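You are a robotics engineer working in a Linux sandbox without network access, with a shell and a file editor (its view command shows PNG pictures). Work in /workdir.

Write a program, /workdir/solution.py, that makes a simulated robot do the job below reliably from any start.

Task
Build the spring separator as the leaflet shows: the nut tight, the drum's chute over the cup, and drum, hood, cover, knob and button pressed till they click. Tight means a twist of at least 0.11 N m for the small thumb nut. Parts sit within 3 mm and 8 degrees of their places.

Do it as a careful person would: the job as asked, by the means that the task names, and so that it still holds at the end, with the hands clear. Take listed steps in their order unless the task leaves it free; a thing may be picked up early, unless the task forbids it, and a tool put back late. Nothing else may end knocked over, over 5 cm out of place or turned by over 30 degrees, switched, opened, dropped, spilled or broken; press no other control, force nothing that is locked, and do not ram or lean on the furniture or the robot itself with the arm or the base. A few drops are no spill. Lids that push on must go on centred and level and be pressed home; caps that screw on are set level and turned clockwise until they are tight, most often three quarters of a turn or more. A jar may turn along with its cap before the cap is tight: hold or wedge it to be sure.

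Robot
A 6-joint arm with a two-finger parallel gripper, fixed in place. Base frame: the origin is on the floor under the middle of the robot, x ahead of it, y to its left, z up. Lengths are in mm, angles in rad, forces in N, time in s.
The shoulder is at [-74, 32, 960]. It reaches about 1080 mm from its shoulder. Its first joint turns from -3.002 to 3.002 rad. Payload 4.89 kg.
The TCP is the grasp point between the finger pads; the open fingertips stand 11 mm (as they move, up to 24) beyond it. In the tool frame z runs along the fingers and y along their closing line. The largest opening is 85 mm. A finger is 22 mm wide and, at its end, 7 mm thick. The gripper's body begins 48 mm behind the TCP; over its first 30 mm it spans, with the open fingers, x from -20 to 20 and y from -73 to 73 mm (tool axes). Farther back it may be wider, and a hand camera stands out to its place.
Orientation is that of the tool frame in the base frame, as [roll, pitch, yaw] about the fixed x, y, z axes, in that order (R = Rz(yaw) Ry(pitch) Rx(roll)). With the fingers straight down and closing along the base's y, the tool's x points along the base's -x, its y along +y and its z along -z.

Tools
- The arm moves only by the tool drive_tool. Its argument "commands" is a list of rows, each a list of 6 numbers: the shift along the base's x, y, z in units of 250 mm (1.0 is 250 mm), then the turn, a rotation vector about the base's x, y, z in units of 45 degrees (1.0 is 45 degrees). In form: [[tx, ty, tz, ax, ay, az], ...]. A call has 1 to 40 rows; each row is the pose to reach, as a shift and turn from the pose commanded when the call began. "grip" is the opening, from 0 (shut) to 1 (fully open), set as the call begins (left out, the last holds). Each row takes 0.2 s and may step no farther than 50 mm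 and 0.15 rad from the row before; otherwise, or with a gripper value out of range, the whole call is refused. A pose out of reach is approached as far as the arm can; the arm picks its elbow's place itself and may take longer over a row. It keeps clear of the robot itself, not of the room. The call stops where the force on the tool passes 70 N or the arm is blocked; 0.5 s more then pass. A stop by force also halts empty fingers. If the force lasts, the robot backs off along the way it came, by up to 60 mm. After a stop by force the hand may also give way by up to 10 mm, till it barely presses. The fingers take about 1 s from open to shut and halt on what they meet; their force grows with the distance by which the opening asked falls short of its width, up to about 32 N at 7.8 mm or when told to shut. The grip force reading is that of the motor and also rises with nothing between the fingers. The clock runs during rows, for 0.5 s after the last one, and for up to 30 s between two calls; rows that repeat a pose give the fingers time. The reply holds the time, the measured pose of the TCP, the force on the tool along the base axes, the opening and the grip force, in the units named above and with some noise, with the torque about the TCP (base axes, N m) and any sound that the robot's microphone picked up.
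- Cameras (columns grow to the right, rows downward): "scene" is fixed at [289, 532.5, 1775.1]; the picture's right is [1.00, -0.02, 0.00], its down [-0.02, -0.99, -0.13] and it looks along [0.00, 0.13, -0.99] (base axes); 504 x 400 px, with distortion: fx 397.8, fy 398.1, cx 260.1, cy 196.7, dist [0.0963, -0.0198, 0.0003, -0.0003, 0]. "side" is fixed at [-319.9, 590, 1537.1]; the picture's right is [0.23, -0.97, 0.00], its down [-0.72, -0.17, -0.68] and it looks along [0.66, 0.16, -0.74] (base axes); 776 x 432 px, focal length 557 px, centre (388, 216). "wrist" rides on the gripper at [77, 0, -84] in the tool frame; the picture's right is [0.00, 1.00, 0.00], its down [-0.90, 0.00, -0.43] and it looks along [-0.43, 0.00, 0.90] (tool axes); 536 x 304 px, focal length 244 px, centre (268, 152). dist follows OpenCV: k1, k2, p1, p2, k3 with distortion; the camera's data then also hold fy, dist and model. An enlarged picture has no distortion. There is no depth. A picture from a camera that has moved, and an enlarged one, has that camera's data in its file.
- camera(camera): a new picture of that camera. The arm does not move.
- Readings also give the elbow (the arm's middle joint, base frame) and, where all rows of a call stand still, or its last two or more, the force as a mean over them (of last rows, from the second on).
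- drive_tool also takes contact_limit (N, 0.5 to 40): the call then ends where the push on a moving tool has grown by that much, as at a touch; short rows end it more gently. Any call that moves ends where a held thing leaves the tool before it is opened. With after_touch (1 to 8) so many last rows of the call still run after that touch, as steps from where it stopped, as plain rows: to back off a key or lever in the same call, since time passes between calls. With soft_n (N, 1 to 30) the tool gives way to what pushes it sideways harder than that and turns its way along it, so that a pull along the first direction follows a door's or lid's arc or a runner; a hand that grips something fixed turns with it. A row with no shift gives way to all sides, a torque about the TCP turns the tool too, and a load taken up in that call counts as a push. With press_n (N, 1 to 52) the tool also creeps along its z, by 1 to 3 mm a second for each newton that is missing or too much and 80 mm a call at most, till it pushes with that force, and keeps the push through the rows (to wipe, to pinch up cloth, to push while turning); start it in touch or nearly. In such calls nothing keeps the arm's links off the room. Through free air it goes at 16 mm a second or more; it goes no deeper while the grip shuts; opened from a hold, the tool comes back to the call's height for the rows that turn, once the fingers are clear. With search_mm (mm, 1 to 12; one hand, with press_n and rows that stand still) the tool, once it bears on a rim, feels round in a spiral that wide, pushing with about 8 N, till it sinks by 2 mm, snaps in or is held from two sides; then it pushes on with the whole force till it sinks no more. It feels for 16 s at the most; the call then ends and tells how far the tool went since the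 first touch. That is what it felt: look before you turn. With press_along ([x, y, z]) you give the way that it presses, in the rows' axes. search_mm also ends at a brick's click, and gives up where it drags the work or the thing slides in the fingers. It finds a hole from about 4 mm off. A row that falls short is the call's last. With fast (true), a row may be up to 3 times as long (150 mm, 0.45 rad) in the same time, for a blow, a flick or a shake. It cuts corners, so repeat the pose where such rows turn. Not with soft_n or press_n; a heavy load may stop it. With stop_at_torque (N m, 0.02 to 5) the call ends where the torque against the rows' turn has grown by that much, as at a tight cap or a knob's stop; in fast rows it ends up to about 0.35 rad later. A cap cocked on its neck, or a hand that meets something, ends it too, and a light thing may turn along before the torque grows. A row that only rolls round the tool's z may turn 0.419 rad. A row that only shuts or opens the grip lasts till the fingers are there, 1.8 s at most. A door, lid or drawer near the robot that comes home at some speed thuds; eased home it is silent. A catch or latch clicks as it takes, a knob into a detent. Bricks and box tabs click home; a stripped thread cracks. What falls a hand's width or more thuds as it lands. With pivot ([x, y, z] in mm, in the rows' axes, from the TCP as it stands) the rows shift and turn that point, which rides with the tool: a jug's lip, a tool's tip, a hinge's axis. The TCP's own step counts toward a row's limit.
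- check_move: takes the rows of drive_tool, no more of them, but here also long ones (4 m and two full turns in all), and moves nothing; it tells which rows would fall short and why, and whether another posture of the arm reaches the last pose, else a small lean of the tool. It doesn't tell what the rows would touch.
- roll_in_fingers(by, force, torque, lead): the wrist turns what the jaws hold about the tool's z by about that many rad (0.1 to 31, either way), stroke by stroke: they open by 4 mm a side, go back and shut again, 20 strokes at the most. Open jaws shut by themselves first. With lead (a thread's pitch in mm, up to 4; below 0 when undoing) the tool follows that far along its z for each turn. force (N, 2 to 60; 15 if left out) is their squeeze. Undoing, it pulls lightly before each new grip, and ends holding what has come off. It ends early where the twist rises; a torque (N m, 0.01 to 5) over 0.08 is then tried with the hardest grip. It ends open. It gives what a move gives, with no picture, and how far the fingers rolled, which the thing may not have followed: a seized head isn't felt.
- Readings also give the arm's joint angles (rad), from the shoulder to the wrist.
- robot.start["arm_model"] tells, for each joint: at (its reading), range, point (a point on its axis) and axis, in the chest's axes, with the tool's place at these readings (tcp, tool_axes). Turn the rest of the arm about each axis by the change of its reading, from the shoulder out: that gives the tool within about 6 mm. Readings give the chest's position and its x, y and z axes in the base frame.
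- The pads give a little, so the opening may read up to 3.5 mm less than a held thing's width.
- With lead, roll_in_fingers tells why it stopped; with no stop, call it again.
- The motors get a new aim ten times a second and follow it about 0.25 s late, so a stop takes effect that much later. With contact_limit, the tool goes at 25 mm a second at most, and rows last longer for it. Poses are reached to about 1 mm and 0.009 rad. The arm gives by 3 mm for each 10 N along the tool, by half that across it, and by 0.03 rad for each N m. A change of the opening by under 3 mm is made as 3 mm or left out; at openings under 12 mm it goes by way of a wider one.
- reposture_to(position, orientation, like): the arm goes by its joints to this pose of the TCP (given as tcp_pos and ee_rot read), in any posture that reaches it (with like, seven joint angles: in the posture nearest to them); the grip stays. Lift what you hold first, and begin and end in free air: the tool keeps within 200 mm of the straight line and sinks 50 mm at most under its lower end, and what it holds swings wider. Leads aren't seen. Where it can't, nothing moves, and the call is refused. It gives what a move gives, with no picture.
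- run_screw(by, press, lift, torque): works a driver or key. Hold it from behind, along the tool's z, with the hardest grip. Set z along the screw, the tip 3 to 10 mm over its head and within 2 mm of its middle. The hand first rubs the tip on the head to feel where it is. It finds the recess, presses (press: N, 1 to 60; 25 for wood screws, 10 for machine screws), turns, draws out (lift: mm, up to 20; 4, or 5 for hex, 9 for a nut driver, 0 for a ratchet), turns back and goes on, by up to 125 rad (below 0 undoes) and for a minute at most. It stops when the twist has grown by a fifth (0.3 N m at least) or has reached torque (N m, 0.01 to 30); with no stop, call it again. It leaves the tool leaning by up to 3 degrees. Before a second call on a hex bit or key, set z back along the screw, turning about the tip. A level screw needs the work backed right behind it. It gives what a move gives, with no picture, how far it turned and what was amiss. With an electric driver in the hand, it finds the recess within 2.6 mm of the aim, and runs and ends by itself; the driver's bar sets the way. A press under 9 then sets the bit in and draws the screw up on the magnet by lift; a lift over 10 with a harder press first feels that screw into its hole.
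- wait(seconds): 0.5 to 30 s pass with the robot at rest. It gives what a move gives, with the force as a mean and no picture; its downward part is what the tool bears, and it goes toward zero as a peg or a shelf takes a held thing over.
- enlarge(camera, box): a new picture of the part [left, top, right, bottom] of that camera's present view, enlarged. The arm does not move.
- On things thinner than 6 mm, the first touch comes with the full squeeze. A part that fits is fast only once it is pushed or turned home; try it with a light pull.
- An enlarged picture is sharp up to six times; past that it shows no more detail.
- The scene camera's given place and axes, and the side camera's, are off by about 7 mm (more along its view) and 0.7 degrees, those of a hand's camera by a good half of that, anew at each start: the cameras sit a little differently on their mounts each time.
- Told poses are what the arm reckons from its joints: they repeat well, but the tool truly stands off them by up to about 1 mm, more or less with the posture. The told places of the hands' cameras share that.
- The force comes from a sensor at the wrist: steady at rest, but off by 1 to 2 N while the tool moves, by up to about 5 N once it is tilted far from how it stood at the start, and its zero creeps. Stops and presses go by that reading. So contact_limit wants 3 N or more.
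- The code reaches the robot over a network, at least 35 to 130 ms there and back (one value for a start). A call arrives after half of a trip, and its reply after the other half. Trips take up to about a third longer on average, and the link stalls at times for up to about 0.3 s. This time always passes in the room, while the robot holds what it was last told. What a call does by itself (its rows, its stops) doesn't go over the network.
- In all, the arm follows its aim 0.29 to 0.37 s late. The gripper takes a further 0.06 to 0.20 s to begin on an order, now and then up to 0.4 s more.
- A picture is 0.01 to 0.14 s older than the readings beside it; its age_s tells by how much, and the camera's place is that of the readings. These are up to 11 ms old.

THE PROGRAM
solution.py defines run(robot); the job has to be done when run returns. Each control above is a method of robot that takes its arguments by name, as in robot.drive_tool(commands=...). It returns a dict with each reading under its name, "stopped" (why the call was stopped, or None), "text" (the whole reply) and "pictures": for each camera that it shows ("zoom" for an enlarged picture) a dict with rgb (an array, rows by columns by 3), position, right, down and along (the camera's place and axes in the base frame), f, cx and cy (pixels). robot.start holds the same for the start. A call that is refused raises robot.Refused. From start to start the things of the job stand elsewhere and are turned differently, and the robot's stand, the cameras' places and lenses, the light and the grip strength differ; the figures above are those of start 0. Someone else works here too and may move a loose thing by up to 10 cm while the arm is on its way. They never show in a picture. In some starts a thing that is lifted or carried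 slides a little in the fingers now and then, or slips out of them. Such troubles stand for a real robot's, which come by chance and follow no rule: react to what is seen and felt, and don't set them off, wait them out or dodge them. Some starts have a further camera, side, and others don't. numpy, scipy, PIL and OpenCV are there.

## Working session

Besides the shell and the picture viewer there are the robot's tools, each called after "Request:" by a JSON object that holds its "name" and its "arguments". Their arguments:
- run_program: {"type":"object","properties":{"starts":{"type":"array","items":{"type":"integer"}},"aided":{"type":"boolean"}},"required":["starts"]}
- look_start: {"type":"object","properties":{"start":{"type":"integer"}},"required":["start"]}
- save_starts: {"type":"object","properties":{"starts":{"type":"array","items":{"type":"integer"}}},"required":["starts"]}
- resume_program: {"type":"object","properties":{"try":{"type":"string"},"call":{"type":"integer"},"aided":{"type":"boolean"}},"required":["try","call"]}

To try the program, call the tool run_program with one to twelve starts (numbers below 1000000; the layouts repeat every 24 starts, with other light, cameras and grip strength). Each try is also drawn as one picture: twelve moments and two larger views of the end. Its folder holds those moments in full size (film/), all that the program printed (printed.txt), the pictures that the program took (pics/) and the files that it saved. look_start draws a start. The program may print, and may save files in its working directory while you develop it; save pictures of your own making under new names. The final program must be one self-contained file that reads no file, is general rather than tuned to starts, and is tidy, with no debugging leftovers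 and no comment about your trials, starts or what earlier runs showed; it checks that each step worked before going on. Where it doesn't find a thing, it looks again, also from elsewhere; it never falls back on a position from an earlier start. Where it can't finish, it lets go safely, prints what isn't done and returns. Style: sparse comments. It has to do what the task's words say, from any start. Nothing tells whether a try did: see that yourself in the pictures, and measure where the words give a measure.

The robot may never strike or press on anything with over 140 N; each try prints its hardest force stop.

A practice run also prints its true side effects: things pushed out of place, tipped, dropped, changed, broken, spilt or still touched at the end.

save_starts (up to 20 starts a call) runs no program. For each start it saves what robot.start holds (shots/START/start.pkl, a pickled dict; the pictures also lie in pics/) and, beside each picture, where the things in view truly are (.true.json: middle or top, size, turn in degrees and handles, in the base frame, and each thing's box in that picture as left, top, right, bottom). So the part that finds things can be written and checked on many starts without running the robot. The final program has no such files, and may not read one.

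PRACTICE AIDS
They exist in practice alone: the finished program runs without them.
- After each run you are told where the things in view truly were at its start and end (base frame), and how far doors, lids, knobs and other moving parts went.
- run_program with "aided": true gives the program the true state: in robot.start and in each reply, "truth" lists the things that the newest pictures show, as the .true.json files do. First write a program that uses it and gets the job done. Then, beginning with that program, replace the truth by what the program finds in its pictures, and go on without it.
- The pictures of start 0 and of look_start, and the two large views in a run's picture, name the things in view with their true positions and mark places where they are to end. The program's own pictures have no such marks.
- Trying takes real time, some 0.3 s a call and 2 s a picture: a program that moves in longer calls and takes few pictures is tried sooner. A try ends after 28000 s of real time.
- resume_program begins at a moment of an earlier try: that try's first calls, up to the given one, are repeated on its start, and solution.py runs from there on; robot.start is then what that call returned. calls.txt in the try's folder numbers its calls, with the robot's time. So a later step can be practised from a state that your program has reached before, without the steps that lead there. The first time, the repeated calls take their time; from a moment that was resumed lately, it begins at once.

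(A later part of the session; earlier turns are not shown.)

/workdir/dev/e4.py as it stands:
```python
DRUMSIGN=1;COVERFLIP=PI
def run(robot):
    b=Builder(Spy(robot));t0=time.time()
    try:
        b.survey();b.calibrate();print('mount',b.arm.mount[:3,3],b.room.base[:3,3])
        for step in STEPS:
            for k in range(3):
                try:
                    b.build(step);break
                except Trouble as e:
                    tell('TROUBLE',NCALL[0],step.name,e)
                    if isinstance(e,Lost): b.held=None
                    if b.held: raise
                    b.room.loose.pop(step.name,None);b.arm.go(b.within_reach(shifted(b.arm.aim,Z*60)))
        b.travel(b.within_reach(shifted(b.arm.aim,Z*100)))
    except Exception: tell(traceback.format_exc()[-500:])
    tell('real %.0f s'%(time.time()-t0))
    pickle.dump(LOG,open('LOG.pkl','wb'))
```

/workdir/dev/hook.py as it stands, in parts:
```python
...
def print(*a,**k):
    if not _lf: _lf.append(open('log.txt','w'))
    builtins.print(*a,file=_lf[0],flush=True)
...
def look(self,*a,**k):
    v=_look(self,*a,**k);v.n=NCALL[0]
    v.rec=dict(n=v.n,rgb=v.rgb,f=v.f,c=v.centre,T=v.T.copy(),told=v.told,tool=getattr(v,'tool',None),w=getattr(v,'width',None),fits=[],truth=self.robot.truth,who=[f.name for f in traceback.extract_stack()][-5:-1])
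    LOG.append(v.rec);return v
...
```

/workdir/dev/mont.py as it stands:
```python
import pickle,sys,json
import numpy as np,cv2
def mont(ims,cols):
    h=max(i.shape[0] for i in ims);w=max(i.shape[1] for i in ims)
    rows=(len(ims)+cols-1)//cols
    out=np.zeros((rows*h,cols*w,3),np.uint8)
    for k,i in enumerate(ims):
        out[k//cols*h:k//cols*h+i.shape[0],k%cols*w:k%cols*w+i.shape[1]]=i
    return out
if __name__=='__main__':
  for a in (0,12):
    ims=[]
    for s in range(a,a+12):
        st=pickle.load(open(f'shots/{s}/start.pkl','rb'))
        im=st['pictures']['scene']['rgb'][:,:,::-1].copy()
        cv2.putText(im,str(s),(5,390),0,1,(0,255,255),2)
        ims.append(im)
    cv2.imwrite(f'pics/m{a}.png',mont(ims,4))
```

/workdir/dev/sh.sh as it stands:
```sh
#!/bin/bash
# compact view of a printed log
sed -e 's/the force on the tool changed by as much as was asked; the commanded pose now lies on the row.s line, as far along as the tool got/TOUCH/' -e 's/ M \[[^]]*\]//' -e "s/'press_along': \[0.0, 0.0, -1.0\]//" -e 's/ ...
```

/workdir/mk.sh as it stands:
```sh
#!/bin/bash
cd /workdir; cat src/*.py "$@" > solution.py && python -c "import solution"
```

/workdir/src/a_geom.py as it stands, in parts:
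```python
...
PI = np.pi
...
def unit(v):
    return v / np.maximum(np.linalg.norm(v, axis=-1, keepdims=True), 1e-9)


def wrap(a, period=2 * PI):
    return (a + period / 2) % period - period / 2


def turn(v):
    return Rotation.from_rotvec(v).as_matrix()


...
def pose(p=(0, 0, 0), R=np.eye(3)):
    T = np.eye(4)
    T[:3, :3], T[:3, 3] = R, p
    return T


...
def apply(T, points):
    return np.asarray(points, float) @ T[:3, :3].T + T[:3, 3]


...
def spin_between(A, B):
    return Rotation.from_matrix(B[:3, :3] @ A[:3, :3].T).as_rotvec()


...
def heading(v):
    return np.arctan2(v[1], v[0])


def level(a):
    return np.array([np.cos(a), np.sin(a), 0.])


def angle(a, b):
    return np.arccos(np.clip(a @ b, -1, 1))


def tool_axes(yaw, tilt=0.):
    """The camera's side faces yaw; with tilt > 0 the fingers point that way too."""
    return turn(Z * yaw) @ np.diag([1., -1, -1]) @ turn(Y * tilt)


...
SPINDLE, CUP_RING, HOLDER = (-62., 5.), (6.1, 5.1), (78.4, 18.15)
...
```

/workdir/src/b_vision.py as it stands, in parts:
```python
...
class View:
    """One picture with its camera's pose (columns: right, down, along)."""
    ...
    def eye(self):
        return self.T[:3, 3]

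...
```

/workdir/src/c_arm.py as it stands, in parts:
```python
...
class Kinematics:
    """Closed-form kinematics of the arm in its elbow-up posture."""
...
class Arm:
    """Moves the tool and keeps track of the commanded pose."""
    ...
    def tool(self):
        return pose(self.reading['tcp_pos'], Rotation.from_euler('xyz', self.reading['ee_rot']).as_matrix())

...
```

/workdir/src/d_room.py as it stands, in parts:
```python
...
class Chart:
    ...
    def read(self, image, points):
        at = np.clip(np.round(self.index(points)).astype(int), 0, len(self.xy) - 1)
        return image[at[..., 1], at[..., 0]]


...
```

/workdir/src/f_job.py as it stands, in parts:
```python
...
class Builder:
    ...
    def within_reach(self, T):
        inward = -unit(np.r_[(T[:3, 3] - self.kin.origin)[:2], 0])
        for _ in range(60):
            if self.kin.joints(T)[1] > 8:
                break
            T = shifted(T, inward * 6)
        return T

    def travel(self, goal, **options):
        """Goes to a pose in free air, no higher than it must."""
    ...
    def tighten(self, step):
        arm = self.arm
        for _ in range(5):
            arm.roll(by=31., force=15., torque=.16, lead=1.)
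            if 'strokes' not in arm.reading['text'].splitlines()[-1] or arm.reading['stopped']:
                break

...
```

Request:
{"name": "run_program", "arguments": {"starts": [0,5], "aided": true}}

```text
start 0: the program ran to its end; ended at 656 s after 392 calls; force stops 0; side effects: none; picture: runs/012_start0/film.png
truly, at the start (base frame, mm): separator base middle [305.0, 745.0, 779.0], turned 0.0 degrees; floor disc middle [178.0, 612.0, 745.0], turned -18.0 degrees; rotor middle [274.0, 613.0, 747.0], turned -82.0 degrees; catch cup middle [392.0, 584.0, 758.0], turned -103.0 degrees; baffle ring middle [140.0, 734.0, 749.0], turned -178.0 degrees; hopper middle [211.0, 864.0, 758.0], turned -46.0 degrees; battery middle [509.0, 765.0, 765.0], turned -135.0 degrees; battery middle [513.0, 655.0, 765.0], turned 78.0 degrees; small thumb nut middle [460.0, 755.0, 747.0], turned 171.0 degrees; separator drum middle [74.0, 822.0, 765.0], turned -179.0 degrees; drum hood middle [87.0, 612.0, 750.0], turned 87.0 degrees; battery cover middle [487.0, 872.0, 761.0], turned 46.0 degrees; speed knob middle [464.0, 648.0, 749.0], turned -137.0 degrees; run button middle [303.0, 891.0, 747.0], turned -19.0 degrees; triangle ring middle [-13.0, 612.0, 745.0], turned 20.0 degrees; round ring middle [-68.0, 680.0, 745.0], turned 0.0 degrees
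truly, at the end (base frame, mm): separator base middle [305.0, 745.0, 779.0], turned 0.0 degrees; floor disc middle [243.0, 749.0, 787.0], turned -29.0 degrees; rotor middle [243.0, 750.0, 799.0], turned -90.0 degrees; catch cup middle [312.0, 750.0, 800.0], turned -170.0 degrees; baffle ring middle [243.0, 750.0, 855.0], turned -120.0 degrees; hopper middle [243.0, 750.0, 883.0], turned -30.0 degrees; battery middle [383.0, 780.0, 807.0], turned -130.0 degrees; battery middle [383.0, 747.0, 807.0], turned 159.0 degrees; small thumb nut middle [243.0, 750.0, 813.0], turned -151.0 degrees; separator drum middle [255.0, 750.0, 818.0], turned 0.0 degrees; drum hood middle [243.0, 750.0, 866.0], turned 110.0 degrees; battery cover middle [383.0, 763.0, 809.0], turned 0.0 degrees; speed knob middle [383.0, 703.0, 791.0], turned -49.0 degrees; run button middle [333.0, 702.0, 790.0], turned 21.0 degrees; separator leaflet middle [219.0, 1057.0, 873.0], turned -7.0 degrees; wedge cord lock middle [-12.0, 750.0, 746.0], turned -25.0 degrees
real 484 s

start 5: the program ran to its end; ended at 573 s after 344 calls; force stops 0; side effects: none; picture: runs/012_start5/film.png
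truly, at the start (base frame, mm): separator base middle [484.0, 468.0, 779.0], turned -37.0 degrees; floor disc middle [337.0, 427.0, 745.0], turned -63.0 degrees; rotor middle [302.0, 557.0, 747.0], turned -112.0 degrees; catch cup middle [688.0, 441.0, 758.0], turned -146.0 degrees; baffle ring middle [544.0, 619.0, 749.0], turned 171.0 degrees; hopper middle [646.0, 507.0, 758.0], turned 51.0 degrees; battery middle [727.0, 318.0, 765.0], turned -154.0 degrees; battery middle [479.0, 307.0, 765.0], turned -33.0 degrees; small thumb nut middle [577.0, 275.0, 747.0], turned -90.0 degrees; separator drum middle [458.0, 715.0, 765.0], turned 49.0 degrees; drum hood middle [403.0, 340.0, 750.0], turned 72.0 degrees; battery cover middle [815.0, 396.0, 761.0], turned 30.0 degrees; speed knob middle [766.0, 466.0, 749.0], turned 69.0 degrees; run button middle [699.0, 532.0, 747.0], turned 81.0 degrees; locating pin middle [700.0, 112.0, 764.0], turned -45.0 degrees; locating pin middle [670.0, 141.0, 764.0], turned -45.0 degrees
truly, at the end (base frame, mm): separator base middle [484.0, 468.0, 779.0], turned -37.0 degrees; floor disc middle [438.0, 509.0, 787.0], turned -137.0 degrees; rotor middle [438.0, 509.0, 799.0], turned -37.0 degrees; catch cup middle [493.0, 468.0, 800.0], turned -138.0 degrees; baffle ring middle [437.0, 509.0, 855.0], turned -147.0 degrees; hopper middle [437.0, 509.0, 883.0], turned 34.0 degrees; battery middle [567.0, 448.0, 807.0], turned -116.0 degrees; battery middle [547.0, 423.0, 807.0], turned 23.0 degrees; small thumb nut middle [437.0, 509.0, 813.0], turned -51.0 degrees; separator drum middle [447.0, 502.0, 818.0], turned -37.0 degrees; drum hood middle [437.0, 509.0, 866.0], turned 74.0 degrees; battery cover middle [557.0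, 435.0, 809.0], turned -37.0 degrees; speed knob middle [521.0, 387.0, 791.0], turned 143.0 degrees; run button middle [481.0, 416.0, 790.0], turned 123.0 degrees; wedge cord lock middle [310.0, 680.0, 746.0], turned -70.0 degrees; triangle ring middle [211.0, 583.0, 745.0], turned -25.0 degrees
TROUBLE 168 cover the cover is no longer there
real 430 s
```

```bash
cd /workdir && for s in 0 5; do echo == $s; dev/sh.sh runs/012_start$s/log.txt | grep -E 'roll_|heard|^lower|^press_home|^confirm|TROUBLE|search_mm|press_n.: (16|25|35|48)' | sed 's/ cpu.*//' | cut -c1-260; done;  dev/sh.sh runs/012_start5/log.txt | grep -B12 -A8 TROUBLE | cut -c1-200
```

```text
== 0
lower ('disc', np.False_, ([ 0.6 , 10.18]))
  #35 t=49 2 {'press_n': 8, , 'search_mm': 2.5} [243.4, 748.4, 805.6] F [0.2, 0.0, 2.0] w 50.0 31.0 the tool went since the first touch: [-0.5, -0.9, -7.8] stopped in row 2: it sank and bears again, or is held from two sides; the commanded pose is now the meas
lower ('disc', True, ([1.76, 1.91]))
confirm ('disc', True, ([ 0.21, -0.39, -0.52]))
lower ('rotor', np.False_, ([ 0.28, 15.11]))
lower ('rotor', True, ([0.61, 1.71]))
confirm ('rotor', True, ([-0.04, -0.06,  1.52]))
lower ('nut', True, ([0.38, 6.71]))
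  #89 roll_ t=168 0 {'by': 31.0, 'force': 15.0, 'torque': 0.16, 'lead': 1.0} [242.8, 749.4, 837.5] F [0.2, -0.3, 0.0] w 32.4 0.1 fingers rolled: 17.977 strokes: 7
  #90 roll_ t=228 0 {'by': 31.0, 'force': 15.0, 'torque': 0.16, 'lead': 1.0} [242.8, 749.4, 835.1] F [0.1, -0.2, 1.0] w 32.4 0.0 fingers rolled: 15.708 strokes: 6
  #91 roll_ t=261 0 {'by': 31.0, 'force': 15.0, 'torque': 0.16, 'lead': 1.0} [242.9, 748.9, 834.4] F [0.6, 0.0, 0.8] w 32.4 0.0 fingers rolled: 3.56 strokes: 4 stopped: the twist at the wrist rose to the torque asked for
confirm ('nut', True, ([-0.31,  0.02,  0.62]))
lower ('rear battery', True, ([0.47, 1.66]))
confirm ('rear battery', False, ([ 0.49, -0.11,  1.1 ]))
lower ('front battery', True, ([0.07, 1.16]))
confirm ('front battery', True, ([-0.16,  0.17,  0.73]))
lower ('button', True, ([0.63, 2.64]))
  #155 t=332 6 {'press_n': 16, } [333.2, 698.1, 810.3] F [-1.5, -2.6, 15.2] w 16.7 31.8 heard: snap
confirm ('button', True, ([-0.04, -0.27, -0.04]))
lower ('knob', True, ([0.34, 2.79]))
  #178 t=359 6 {'press_n': 16, } [383.0, 701.2, 810.9] F [-2.2, -4.4, 17.1] w 22.0 31.9 heard: snap
confirm ('knob', True, ([ 0.09, -0.53,  0.39]))
lower ('cover', True, ([0.39, 1.88]))
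  #230 t=443 6 {'press_n': 16, } [383.6, 763.1, 831.0] F [-1.3, -2.9, 17.1] w 41.6 31.7
  #237 t=453 6 {'press_n': 25, } [383.2, 761.7, 859.5] F [-1.6, -5.0, 24.3] w 14.0 1.8 heard: snap
press_home ('cover', np.float64(0.9047852632494369), 'heard: snap')
confirm ('cover', True, ([-0.13,  0.02,  0.4 ]))
lower ('cup', True, ([0.28, 1.98]))
confirm ('cup', True, ([ 0.26, -0.18,  1.21]))
lower ('drum', True, ([0.15, 2.09]))
  #309 t=561 6 {'press_n': 16, } [243.6, 748.7, 847.3] F [-0.5, -1.9, 14.3] w 59.2 31.3
  #316 t=571 6 {'press_n': 25, } [243.8, 749.1, 874.1] F [-0.6, -2.9, 23.4] w 48.8 5.8 heard: snap
press_home ('drum', np.float64(0.4614841757385193), 'heard: snap')
confirm ('drum', True, ([-0.06,  0.12,  0.22]))
lower ('ring', True, ([0.21, 0.94]))
confirm ('ring', True, ([-0.19,  0.89,  0.41]))
lower ('hood', True, ([0.36, 2.36]))
  #359 t=620 6 {'press_n': 16, } [243.4, 748.9, 887.2] F [-0.4, -2.7, 15.9] w 58.9 32.1
  #366 t=631 6 {'press_n': 25, } [243.8, 748.9, 898.8] F [0.9, -3.2, 24.5] w 34.0 5.9 heard: snap
press_home ('hood', np.float64(0.2732783525090099), 'heard: snap')
confirm ('hood', True, ([-0.19,  0.18,  0.44]))
lower ('hopper', True, ([0.22, 1.1 ]))
confirm ('hopper', True, ([-0.15,  0.57,  0.56]))
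== 5
lower ('disc', True, ([0.39, 1.51]))
confirm ('disc', True, ([0.16, 0.47, 0.01]))
lower ('rotor', True, ([0.25, 1.2 ]))
confirm ('rotor', True, ([-0.34, -0.22,  1.56]))
lower ('nut', True, ([0.04, 6.6 ]))
  #69 roll_ t=147 0 {'by': 31.0, 'force': 15.0, 'torque': 0.16, 'lead': 1.0} [437.4, 508.5, 838.2] F [0.2, 0.1, 0.2] w 32.4 0.1 fingers rolled: 17.802 strokes: 7
  #70 roll_ t=208 0 {'by': 31.0, 'force': 15.0, 'torque': 0.16, 'lead': 1.0} [437.5, 508.8, 836.2] F [-0.4, 0.1, 0.4] w 32.4 0.0 fingers rolled: 15.708 strokes: 6
  #71 roll_ t=244 0 {'by': 31.0, 'force': 15.0, 'torque': 0.16, 'lead': 1.0} [437.4, 508.7, 835.7] F [-0.2, -0.1, 0.3] w 32.4 0.0 fingers rolled: 4.206 strokes: 4 stopped: the twist at the wrist rose to the torque asked for
confirm ('nut', True, ([-0.1 , -0.1 ,  0.92]))
lower ('rear battery', True, ([0.14, 1.02]))
confirm ('rear battery', True, ([-0.16, -0.44,  0.7 ]))
lower ('front battery', True, ([0.46, 1.29]))
confirm ('front battery', True, ([-0.58,  0.32,  0.46]))
lower ('button', True, ([0.27, 2.43]))
  #135 t=313 6 {'press_n': 16, } [480.7, 416.2, 809.3] F [-3.4, -2.2, 15.2] w 16.8 29.6 heard: snap
confirm ('button', True, ([ 0.01, -0.22,  0.83]))
lower ('knob', True, ([0.5, 2.5]))
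  #158 t=340 6 {'press_n': 16, } [520.8, 386.9, 810.5] F [-2.2, -4.1, 16.9] w 21.4 29.6 heard: snap
confirm ('knob', True, ([-0.13, -0.34,  0.64]))
TROUBLE 168 cover the cover is no longer there
lower ('cover', True, ([0.12, 2.04]))
  #202 t=397 6 {'press_n': 16, } [557.0, 435.0, 830.6] F [-3.4, -2.0, 15.7] w 41.7 29.9 heard: snap
confirm ('cover', True, ([-0.04, -0.12,  0.64]))
lower ('cup', True, ([0.31, 1.77]))
confirm ('cup', True, ([-0.05,  0.23,  1.8 ]))
lower ('drum', True, ([0.41, 1.73]))
  #261 t=481 6 {'press_n': 16, } [437.6, 509.4, 849.1] F [-2.9, -2.2, 15.2] w 59.3 29.9
  #268 t=491 6 {'press_n': 25, } [437.2, 508.9, 875.2] F [-1.9, -2.0, 23.9] w 48.0 5.3 heard: snap
press_home ('drum', np.float64(0.586306257406136), 'heard: snap')
confirm ('drum', True, ([-0.05,  0.07,  0.4 ]))
lower ('ring', True, ([0.28, 0.32]))
confirm ('ring', True, ([-0.4 ,  0.02,  0.22]))
lower ('hood', True, ([0.23, 1.27]))
  #311 t=536 6 {'press_n': 16, } [437.6, 508.9, 885.8] F [-1.7, -1.3, 15.7] w 58.9 30.1
  #318 t=547 6 {'press_n': 25, } [438.6, 508.5, 899.4] F [-1.1, -3.6, 24.8] w 34.3 3.4 heard: snap
press_home ('hood', np.float64(0.21887844055288497), 'heard: snap')
confirm ('hood', True, ([-0.26,  0.53,  0.32]))
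lower ('hopper', True, ([0.42, 0.81]))
confirm ('hopper', True, ([-0.69, -0.03,  1.05]))
  #160 t=342 1 {'grip': 0.34} [520.5, 387.6, 809.6] F [-0.2, 0.0, 0.2] w 28.9 0.0
  #161 t=343 2 [520.3, 387.8, 843.3] F [0.1, 0.1, 0.0] w 28.9 0.1
  @162 check_base base support 0.98 [483.74 468.23 738.76] yaw -36.7 tilt 0.0
  @163 check_base knob support 0.96 [521.36 387.56 781.03] yaw -136.6 tilt 0.3
confirm ('knob', True, ([-0.13, -0.34,  0.64])) cpu 0.1
next_move ('cover', 'raise', 1.5, 74.0, 'lean', 45, 45, 'q6', ([-0.18,  0.99]), ([643.78, 348.25])) cpu 0.2
  #164 t=346 11 {'grip': 1.0} [760.1, 364.5, 866.9] F [-0.5, -0.6, 3.2] w 85.0 0.0
  @165 inspect cover support 0.68 [837.22 409.27 760.75] yaw -149.4 tilt 90.0
next_move ('cover', 'raise', 1.6, 74.0, 'lean', 45, 45, 'q6', ([-0.19,  0.99]), ([643.78, 348.25])) cpu 0.3
  #166 t=349 3 {'grip': 1.0} [771.7, 370.7, 821.9] F [-1.4, -0.6, 3.5] w 85.0 0.0
  #167 t=350 3 [771.5, 370.5, 806.5] F [-1.2, -1.1, 3.5] w 85.0 0.0
  @168 inspect cover support 0.51 [837.48 407.93 760.53] yaw -149.7 tilt 90.0
TROUBLE 168 cover the cover is no longer there
  #169 t=351 3 [771.7, 370.7, 867.0] F [-1.0, -1.0, 2.2] w 85.0 0.1
next_move ('cover', 'raise', 1.5, 74.0, 'lean', 45, 45, 'q6', ([-0.18,  0.99]), ([644., 348.])) cpu 0.3
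  #171 t=353 2 {'grip': 1.0} [760.1, 363.6, 865.8] F [-0.6, -0.9, 2.8] w 85.0 0.0
  @172 inspect cover support 1.00 [838.82 409.54 759.83] yaw -149.8 tilt 90.0
next_move ('cover', 'raise', 1.5, 74.0, 'lean', 45, 45, 'q6', ([-0.18,  0.99]), ([644., 348.])) cpu 0.2
  #173 t=355 3 {'grip': 1.0} [772.9, 371.4, 821.3] F [-1.0, -1.2, 3.0] w 85.0 0.0
  #174 t=356 3 [773.2, 370.6, 806.1] F [-0.8, -0.9, 3.1] w 85.0 0.1
  @175 inspect cover support 0.95 [839.18 410.25 759.67] yaw -149.3 tilt 90.0
```

```bash
cd /workdir && cat > dev/t_start.py <<'E'
exec(open('/workdir/dev/lib.py').read())
for s in range(24):
    st=pickle.load(open(f'shots/{s}/start.pkl','rb'));k=Kinematics(st)
    tr=json.load(open(f'shots/{s}/pics/000_scene.true.json'))['things']
    b=[t for t in tr if t['name']=='separator base'][0];c=np.array(b['centre'])-k.origin;h=heading(c)
    p=np.array(st['tcp_pos'])-k.origin;v=View(st['pictures']['scene']);e=v.eye-k.origin
    B=pose(b['centre'],turn(Z*np.radians(b['yaw']+(180 if s==7 else 0))))
    R=Rotation.from_euler('xyz',st['ee_rot']).as_matrix()
    hit=v.eye+v.T[:3,2]*(740-v.eye[2])/v.T[2,2]
    print(s,'o',k.origin,'base r %.0f h %.0f'%(np.hypot(*c[:2]),np.degrees(h)),'spindle %.0f holder %.0f'%tuple(np.hypot(*(apply(B,(*a,0))-k.origin)[:2]) for a in (SPINDLE,HOLDER)),'tcp r %.0f dh %.0f z %.0f tilt %.0f'%(np.hypot(*p[:2]),np.degrees(wrap(heading(p)-h)),st['tcp_pos'][2],np.degrees(angle(R[:,2],-Z))),'cam r %.0f dh %.0f z %.0f f %.0f'%(np.hypot(*e[:2]),np.degrees(wrap(heading(e)-h)),v.eye[2],v.f),'hit %.0f'%np.linalg.norm(hit[:2]-b['centre'][:2]))
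E
python dev/t_start.py
```

```text
0 o [ 60.   -0.1 960.2] base r 784 h 72 spindle 772 holder 829 tcp r 442 dh 22 z 1033 tilt 0 cam r 580 dh -5 z 1775 f 398 hit 79
1 o [ 59.9  -0.2 959.8] base r 850 h 72 spindle 846 holder 885 tcp r 583 dh -46 z 1032 tilt 0 cam r 614 dh -19 z 1829 f 428 hit 51
2 o [ 60.   -0.1 959.9] base r 709 h 46 spindle 720 holder 729 tcp r 520 dh -4 z 1036 tilt 0 cam r 495 dh 16 z 1683 f 492 hit 63
3 o [ 60.   0. 960.] base r 759 h 79 spindle 755 holder 795 tcp r 448 dh -22 z 1026 tilt 0 cam r 566 dh -25 z 1728 f 362 hit 55
4 o [ 60.1  -0.1 960. ] base r 759 h 79 spindle 755 holder 795 tcp r 565 dh -52 z 1057 tilt 0 cam r 397 dh 10 z 1812 f 395 hit 205
5 o [ 60.1  -0.1 960.1] base r 632 h 48 spindle 634 holder 661 tcp r 544 dh -54 z 1029 tilt 0 cam r 350 dh -16 z 1782 f 428 hit 178
6 o [ 60.   -0.1 960.1] base r 707 h 39 spindle 710 holder 735 tcp r 553 dh -26 z 1071 tilt 0 cam r 420 dh -3 z 1692 f 534 hit 74
7 o [ 60.1  -0.1 960. ] base r 900 h 73 spindle 839 holder 971 tcp r 449 dh 34 z 1025 tilt 0 cam r 633 dh -2 z 1791 f 301 hit 178
8 o [ 60.    0.  960.1] base r 703 h 79 spindle 701 holder 736 tcp r 515 dh 31 z 1014 tilt 0 cam r 555 dh 1 z 1758 f 459 hit 67
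9 o [ 60.1   0.  960. ] base r 677 h 84 spindle 685 holder 699 tcp r 559 dh -11 z 1085 tilt 0 cam r 474 dh 25 z 1783 f 450 hit 95
10 o [ 60.1  -0.1 959.9] base r 787 h 75 spindle 784 holder 821 tcp r 541 dh -28 z 1096 tilt 0 cam r 583 dh 2 z 1745 f 426 hit 101
11 o [ 59.9  -0.1 960.1] base r 760 h 69 spindle 743 holder 810 tcp r 465 dh 29 z 1045 tilt 0 cam r 472 dh 7 z 1755 f 434 hit 60
12 o [ 59.9   0.  959.8] base r 761 h 37 spindle 760 holder 795 tcp r 514 dh -22 z 1039 tilt 0 cam r 364 dh -6 z 1706 f 534 hit 71
13 o [ 59.9   0.1 960. ] base r 746 h 74 spindle 743 holder 780 tcp r 523 dh -11 z 1002 tilt 0 cam r 488 dh -6 z 1738 f 503 hit 93
14 o [ 60.1   0.  960. ] base r 737 h 71 spindle 724 holder 783 tcp r 445 dh -8 z 1033 tilt 0 cam r 508 dh 27 z 1686 f 438 hit 31
15 o [ 59.9   0.  959.9] base r 686 h 0 spindle 706 holder 693 tcp r 407 dh -27 z 1031 tilt 0 cam r 418 dh -2 z 1722 f 400 hit 66
16 o [ 60.2   0.  959.8] base r 663 h -45 spindle 670 holder 687 tcp r 576 dh -46 z 1071 tilt 0 cam r 486 dh -39 z 1726 f 481 hit 14
17 o [ 59.9   0.1 960. ] base r 664 h 31 spindle 662 holder 698 tcp r 501 dh -40 z 1076 tilt 0 cam r 434 dh 8 z 1780 f 493 hit 33
18 o [ 59.9  -0.1 960. ] base r 679 h 61 spindle 703 holder 680 tcp r 524 dh 20 z 1016 tilt 0 cam r 440 dh -14 z 1708 f 398 hit 10
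19 o [ 60.   -0.1 959.9] base r 737 h 71 spindle 724 holder 783 tcp r 614 dh -8 z 1089 tilt 0 cam r 775 dh 15 z 1703 f 485 hit 24
20 o [ 59.9   0.  960. ] base r 784 h 72 spindle 772 holder 829 tcp r 553 dh -35 z 1020 tilt 0 cam r 518 dh 21 z 1728 f 420 hit 91
21 o [ 60.    0.  959.9] base r 808 h 80 spindle 804 holder 843 tcp r 420 dh -0 z 1014 tilt 0 cam r 611 dh -2 z 1806 f 435 hit 122
22 o [ 60.2   0.  960. ] base r 708 h 34 spindle 717 holder 729 tcp r 552 dh -3 z 1016 tilt 0 cam r 687 dh -1 z 1761 f 369 hit 79
23 o [ 60.    0.1 960.1] base r 770 h 75 spindle 762 holder 811 tcp r 539 dh -19 z 1083 tilt 0 cam r 603 dh 12 z 1708 f 476 hit 52
```

View /workdir/pics/m12.png

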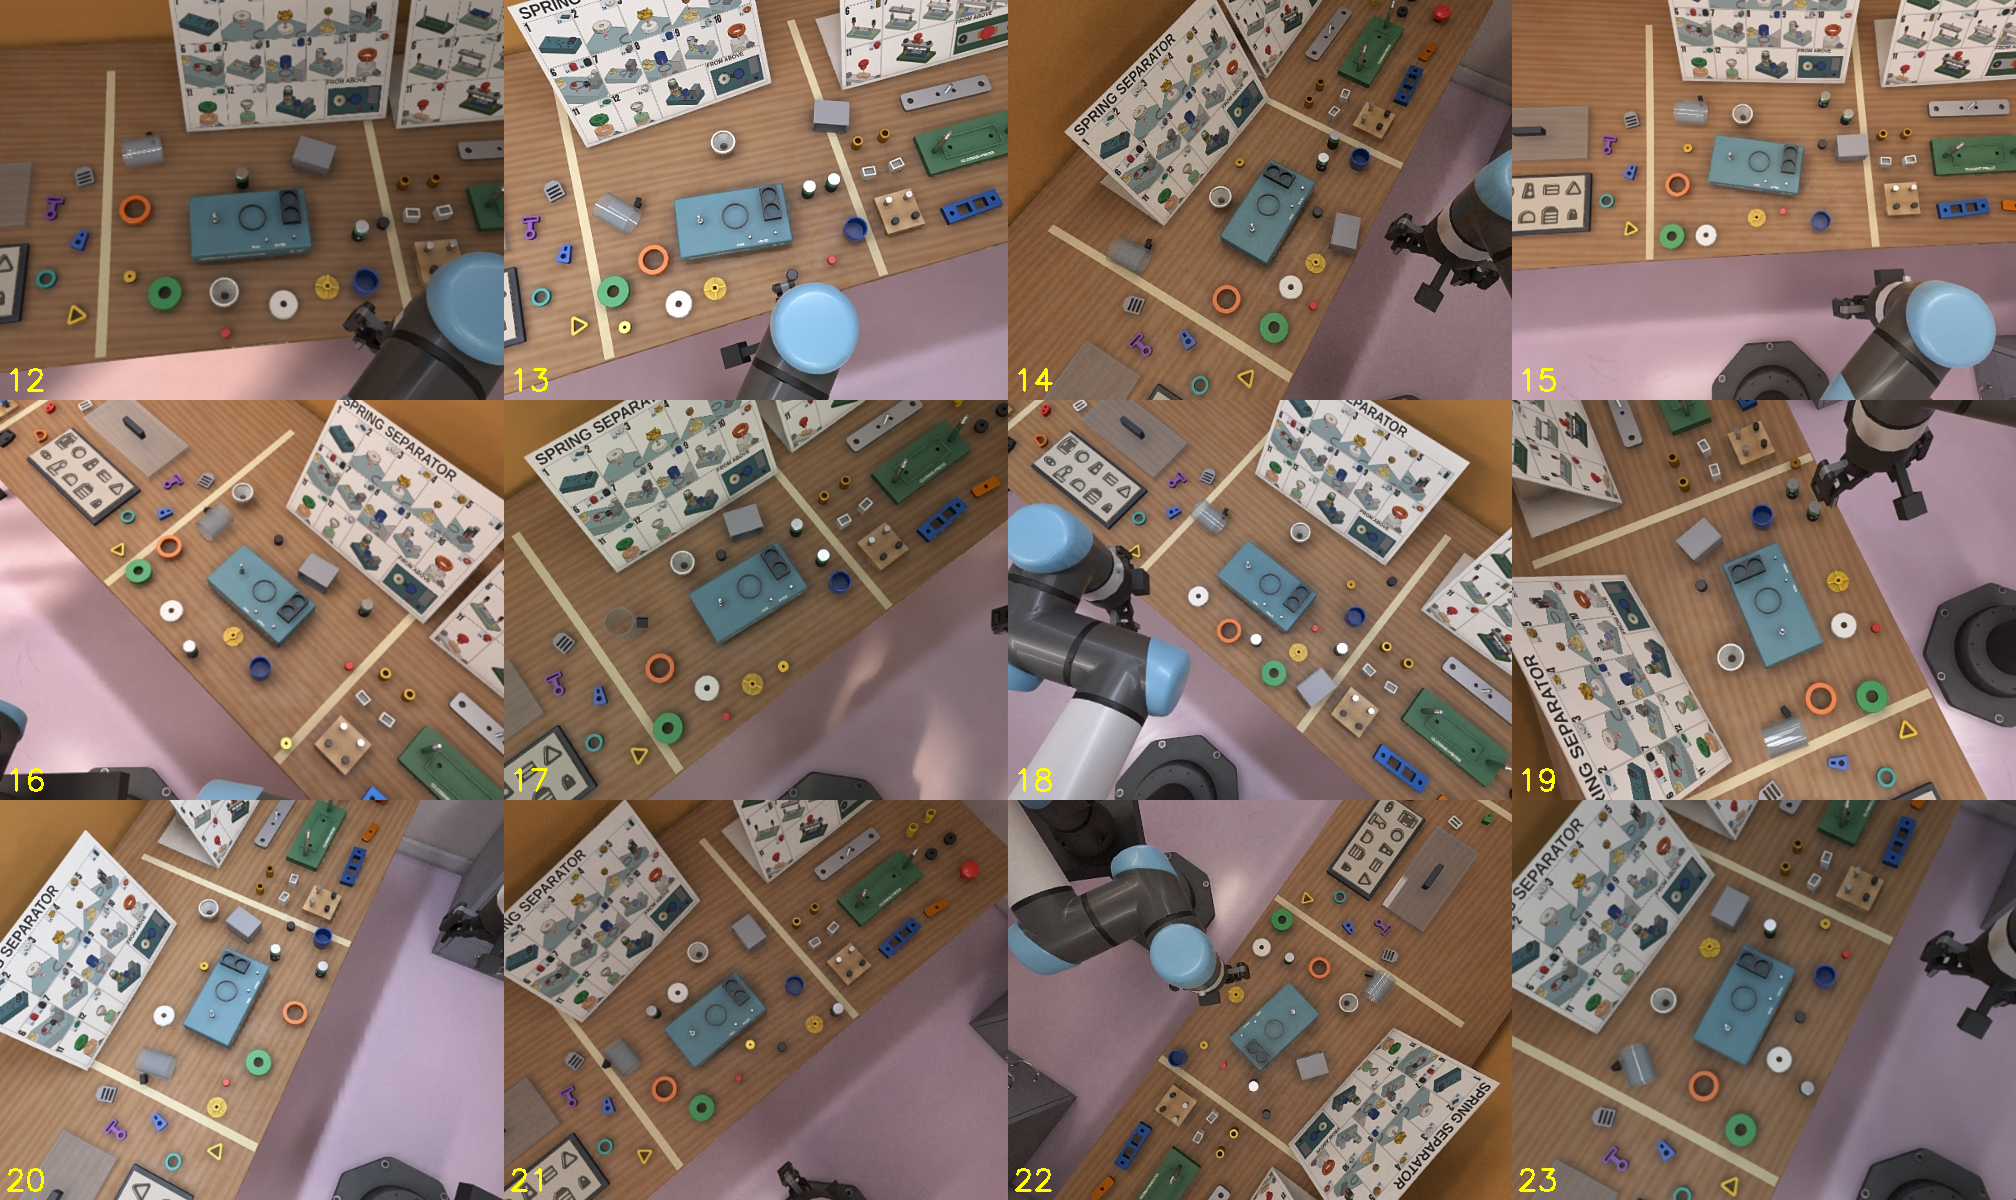

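```bash
cd /workdir && cat >> dev/e4.py <<'E'
def photos(b):
    arm,room=b.arm,b.room
    out=heading(room.base[:3,3]-b.kin.origin)
    side=-np.sign(wrap(heading(arm.lens['scene'].eye-b.kin.origin)-out)+1e-6)
    a=out+side*.7
    b.travel(pose(np.r_[(b.kin.origin+level(a)*380)[:2],room.table+300],tool_axes(a+PI)),grip=1.)
    arm.look(camera='scene')
    lens=arm.lens['scene'];ax=[unit(lens.T[:3,k]*[1,1,0]) for k in (0,1)]
    for i in (-1,0,1):
        for j in (-1,0,1):
            c=room.base[:3,3]+ax[0]*i*270+ax[1]*j*250
            arm.look([c+ax[0]*u*180+ax[1]*v*160 for u in (-1,1) for v in (-1,1)],camera='scene',margin=1.)
def wristphotos(b):
    arm,room=b.arm,b.room
    out=heading(room.base[:3,3]-b.kin.origin)
    for k in (-1,1):
        c=room.base[:3,3]+level(out+PI/2)*k*140
        b.travel(b.within_reach(pose(c-level(out)*40+Z*290,tool_axes(out+PI))),grip=1.)
        arm.look()
        arm.look([c+level(out+PI/2)*u*170+level(out)*v*170 for u in (-1,1) for v in (-1,1)],margin=1.)
_follow=Arm.follow
def follow(self,poses,**o):
    r=_follow(self,poses,**o)
    if 'press_n' not in o and traceback.extract_stack()[-3].name=='lower':
        d=self.tool[:3,3]-poses[-1][:3,3];u=unit((self.tool[:3,3]-self.kin.origin)*[1,1,0])
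        print('   miss rad/tan/z',np.array([d@u,d@np.cross(Z,u),d[2]]),'rot',spin_between(poses[-1],self.tool)*1000)
    return r
Arm.follow=follow
E
sed -i "s/b.survey();b.calibrate();/b.survey();photos(b);b.calibrate();wristphotos(b);/" dev/e4.py
python - <<'E'
s=open('/workdir/src/f_job.py').read()
s=s.replace("""            if 'strokes' not in arm.reading['text'].splitlines()[-1] or arm.reading['stopped']:
                break""","""            if 'twist' in arm.reading['text']:
                break""")
open('/workdir/src/f_job.py','w').write(s)
E
./mk.sh dev/hook.py dev/aided.py dev/e4.py
```

```text
(no output)
```

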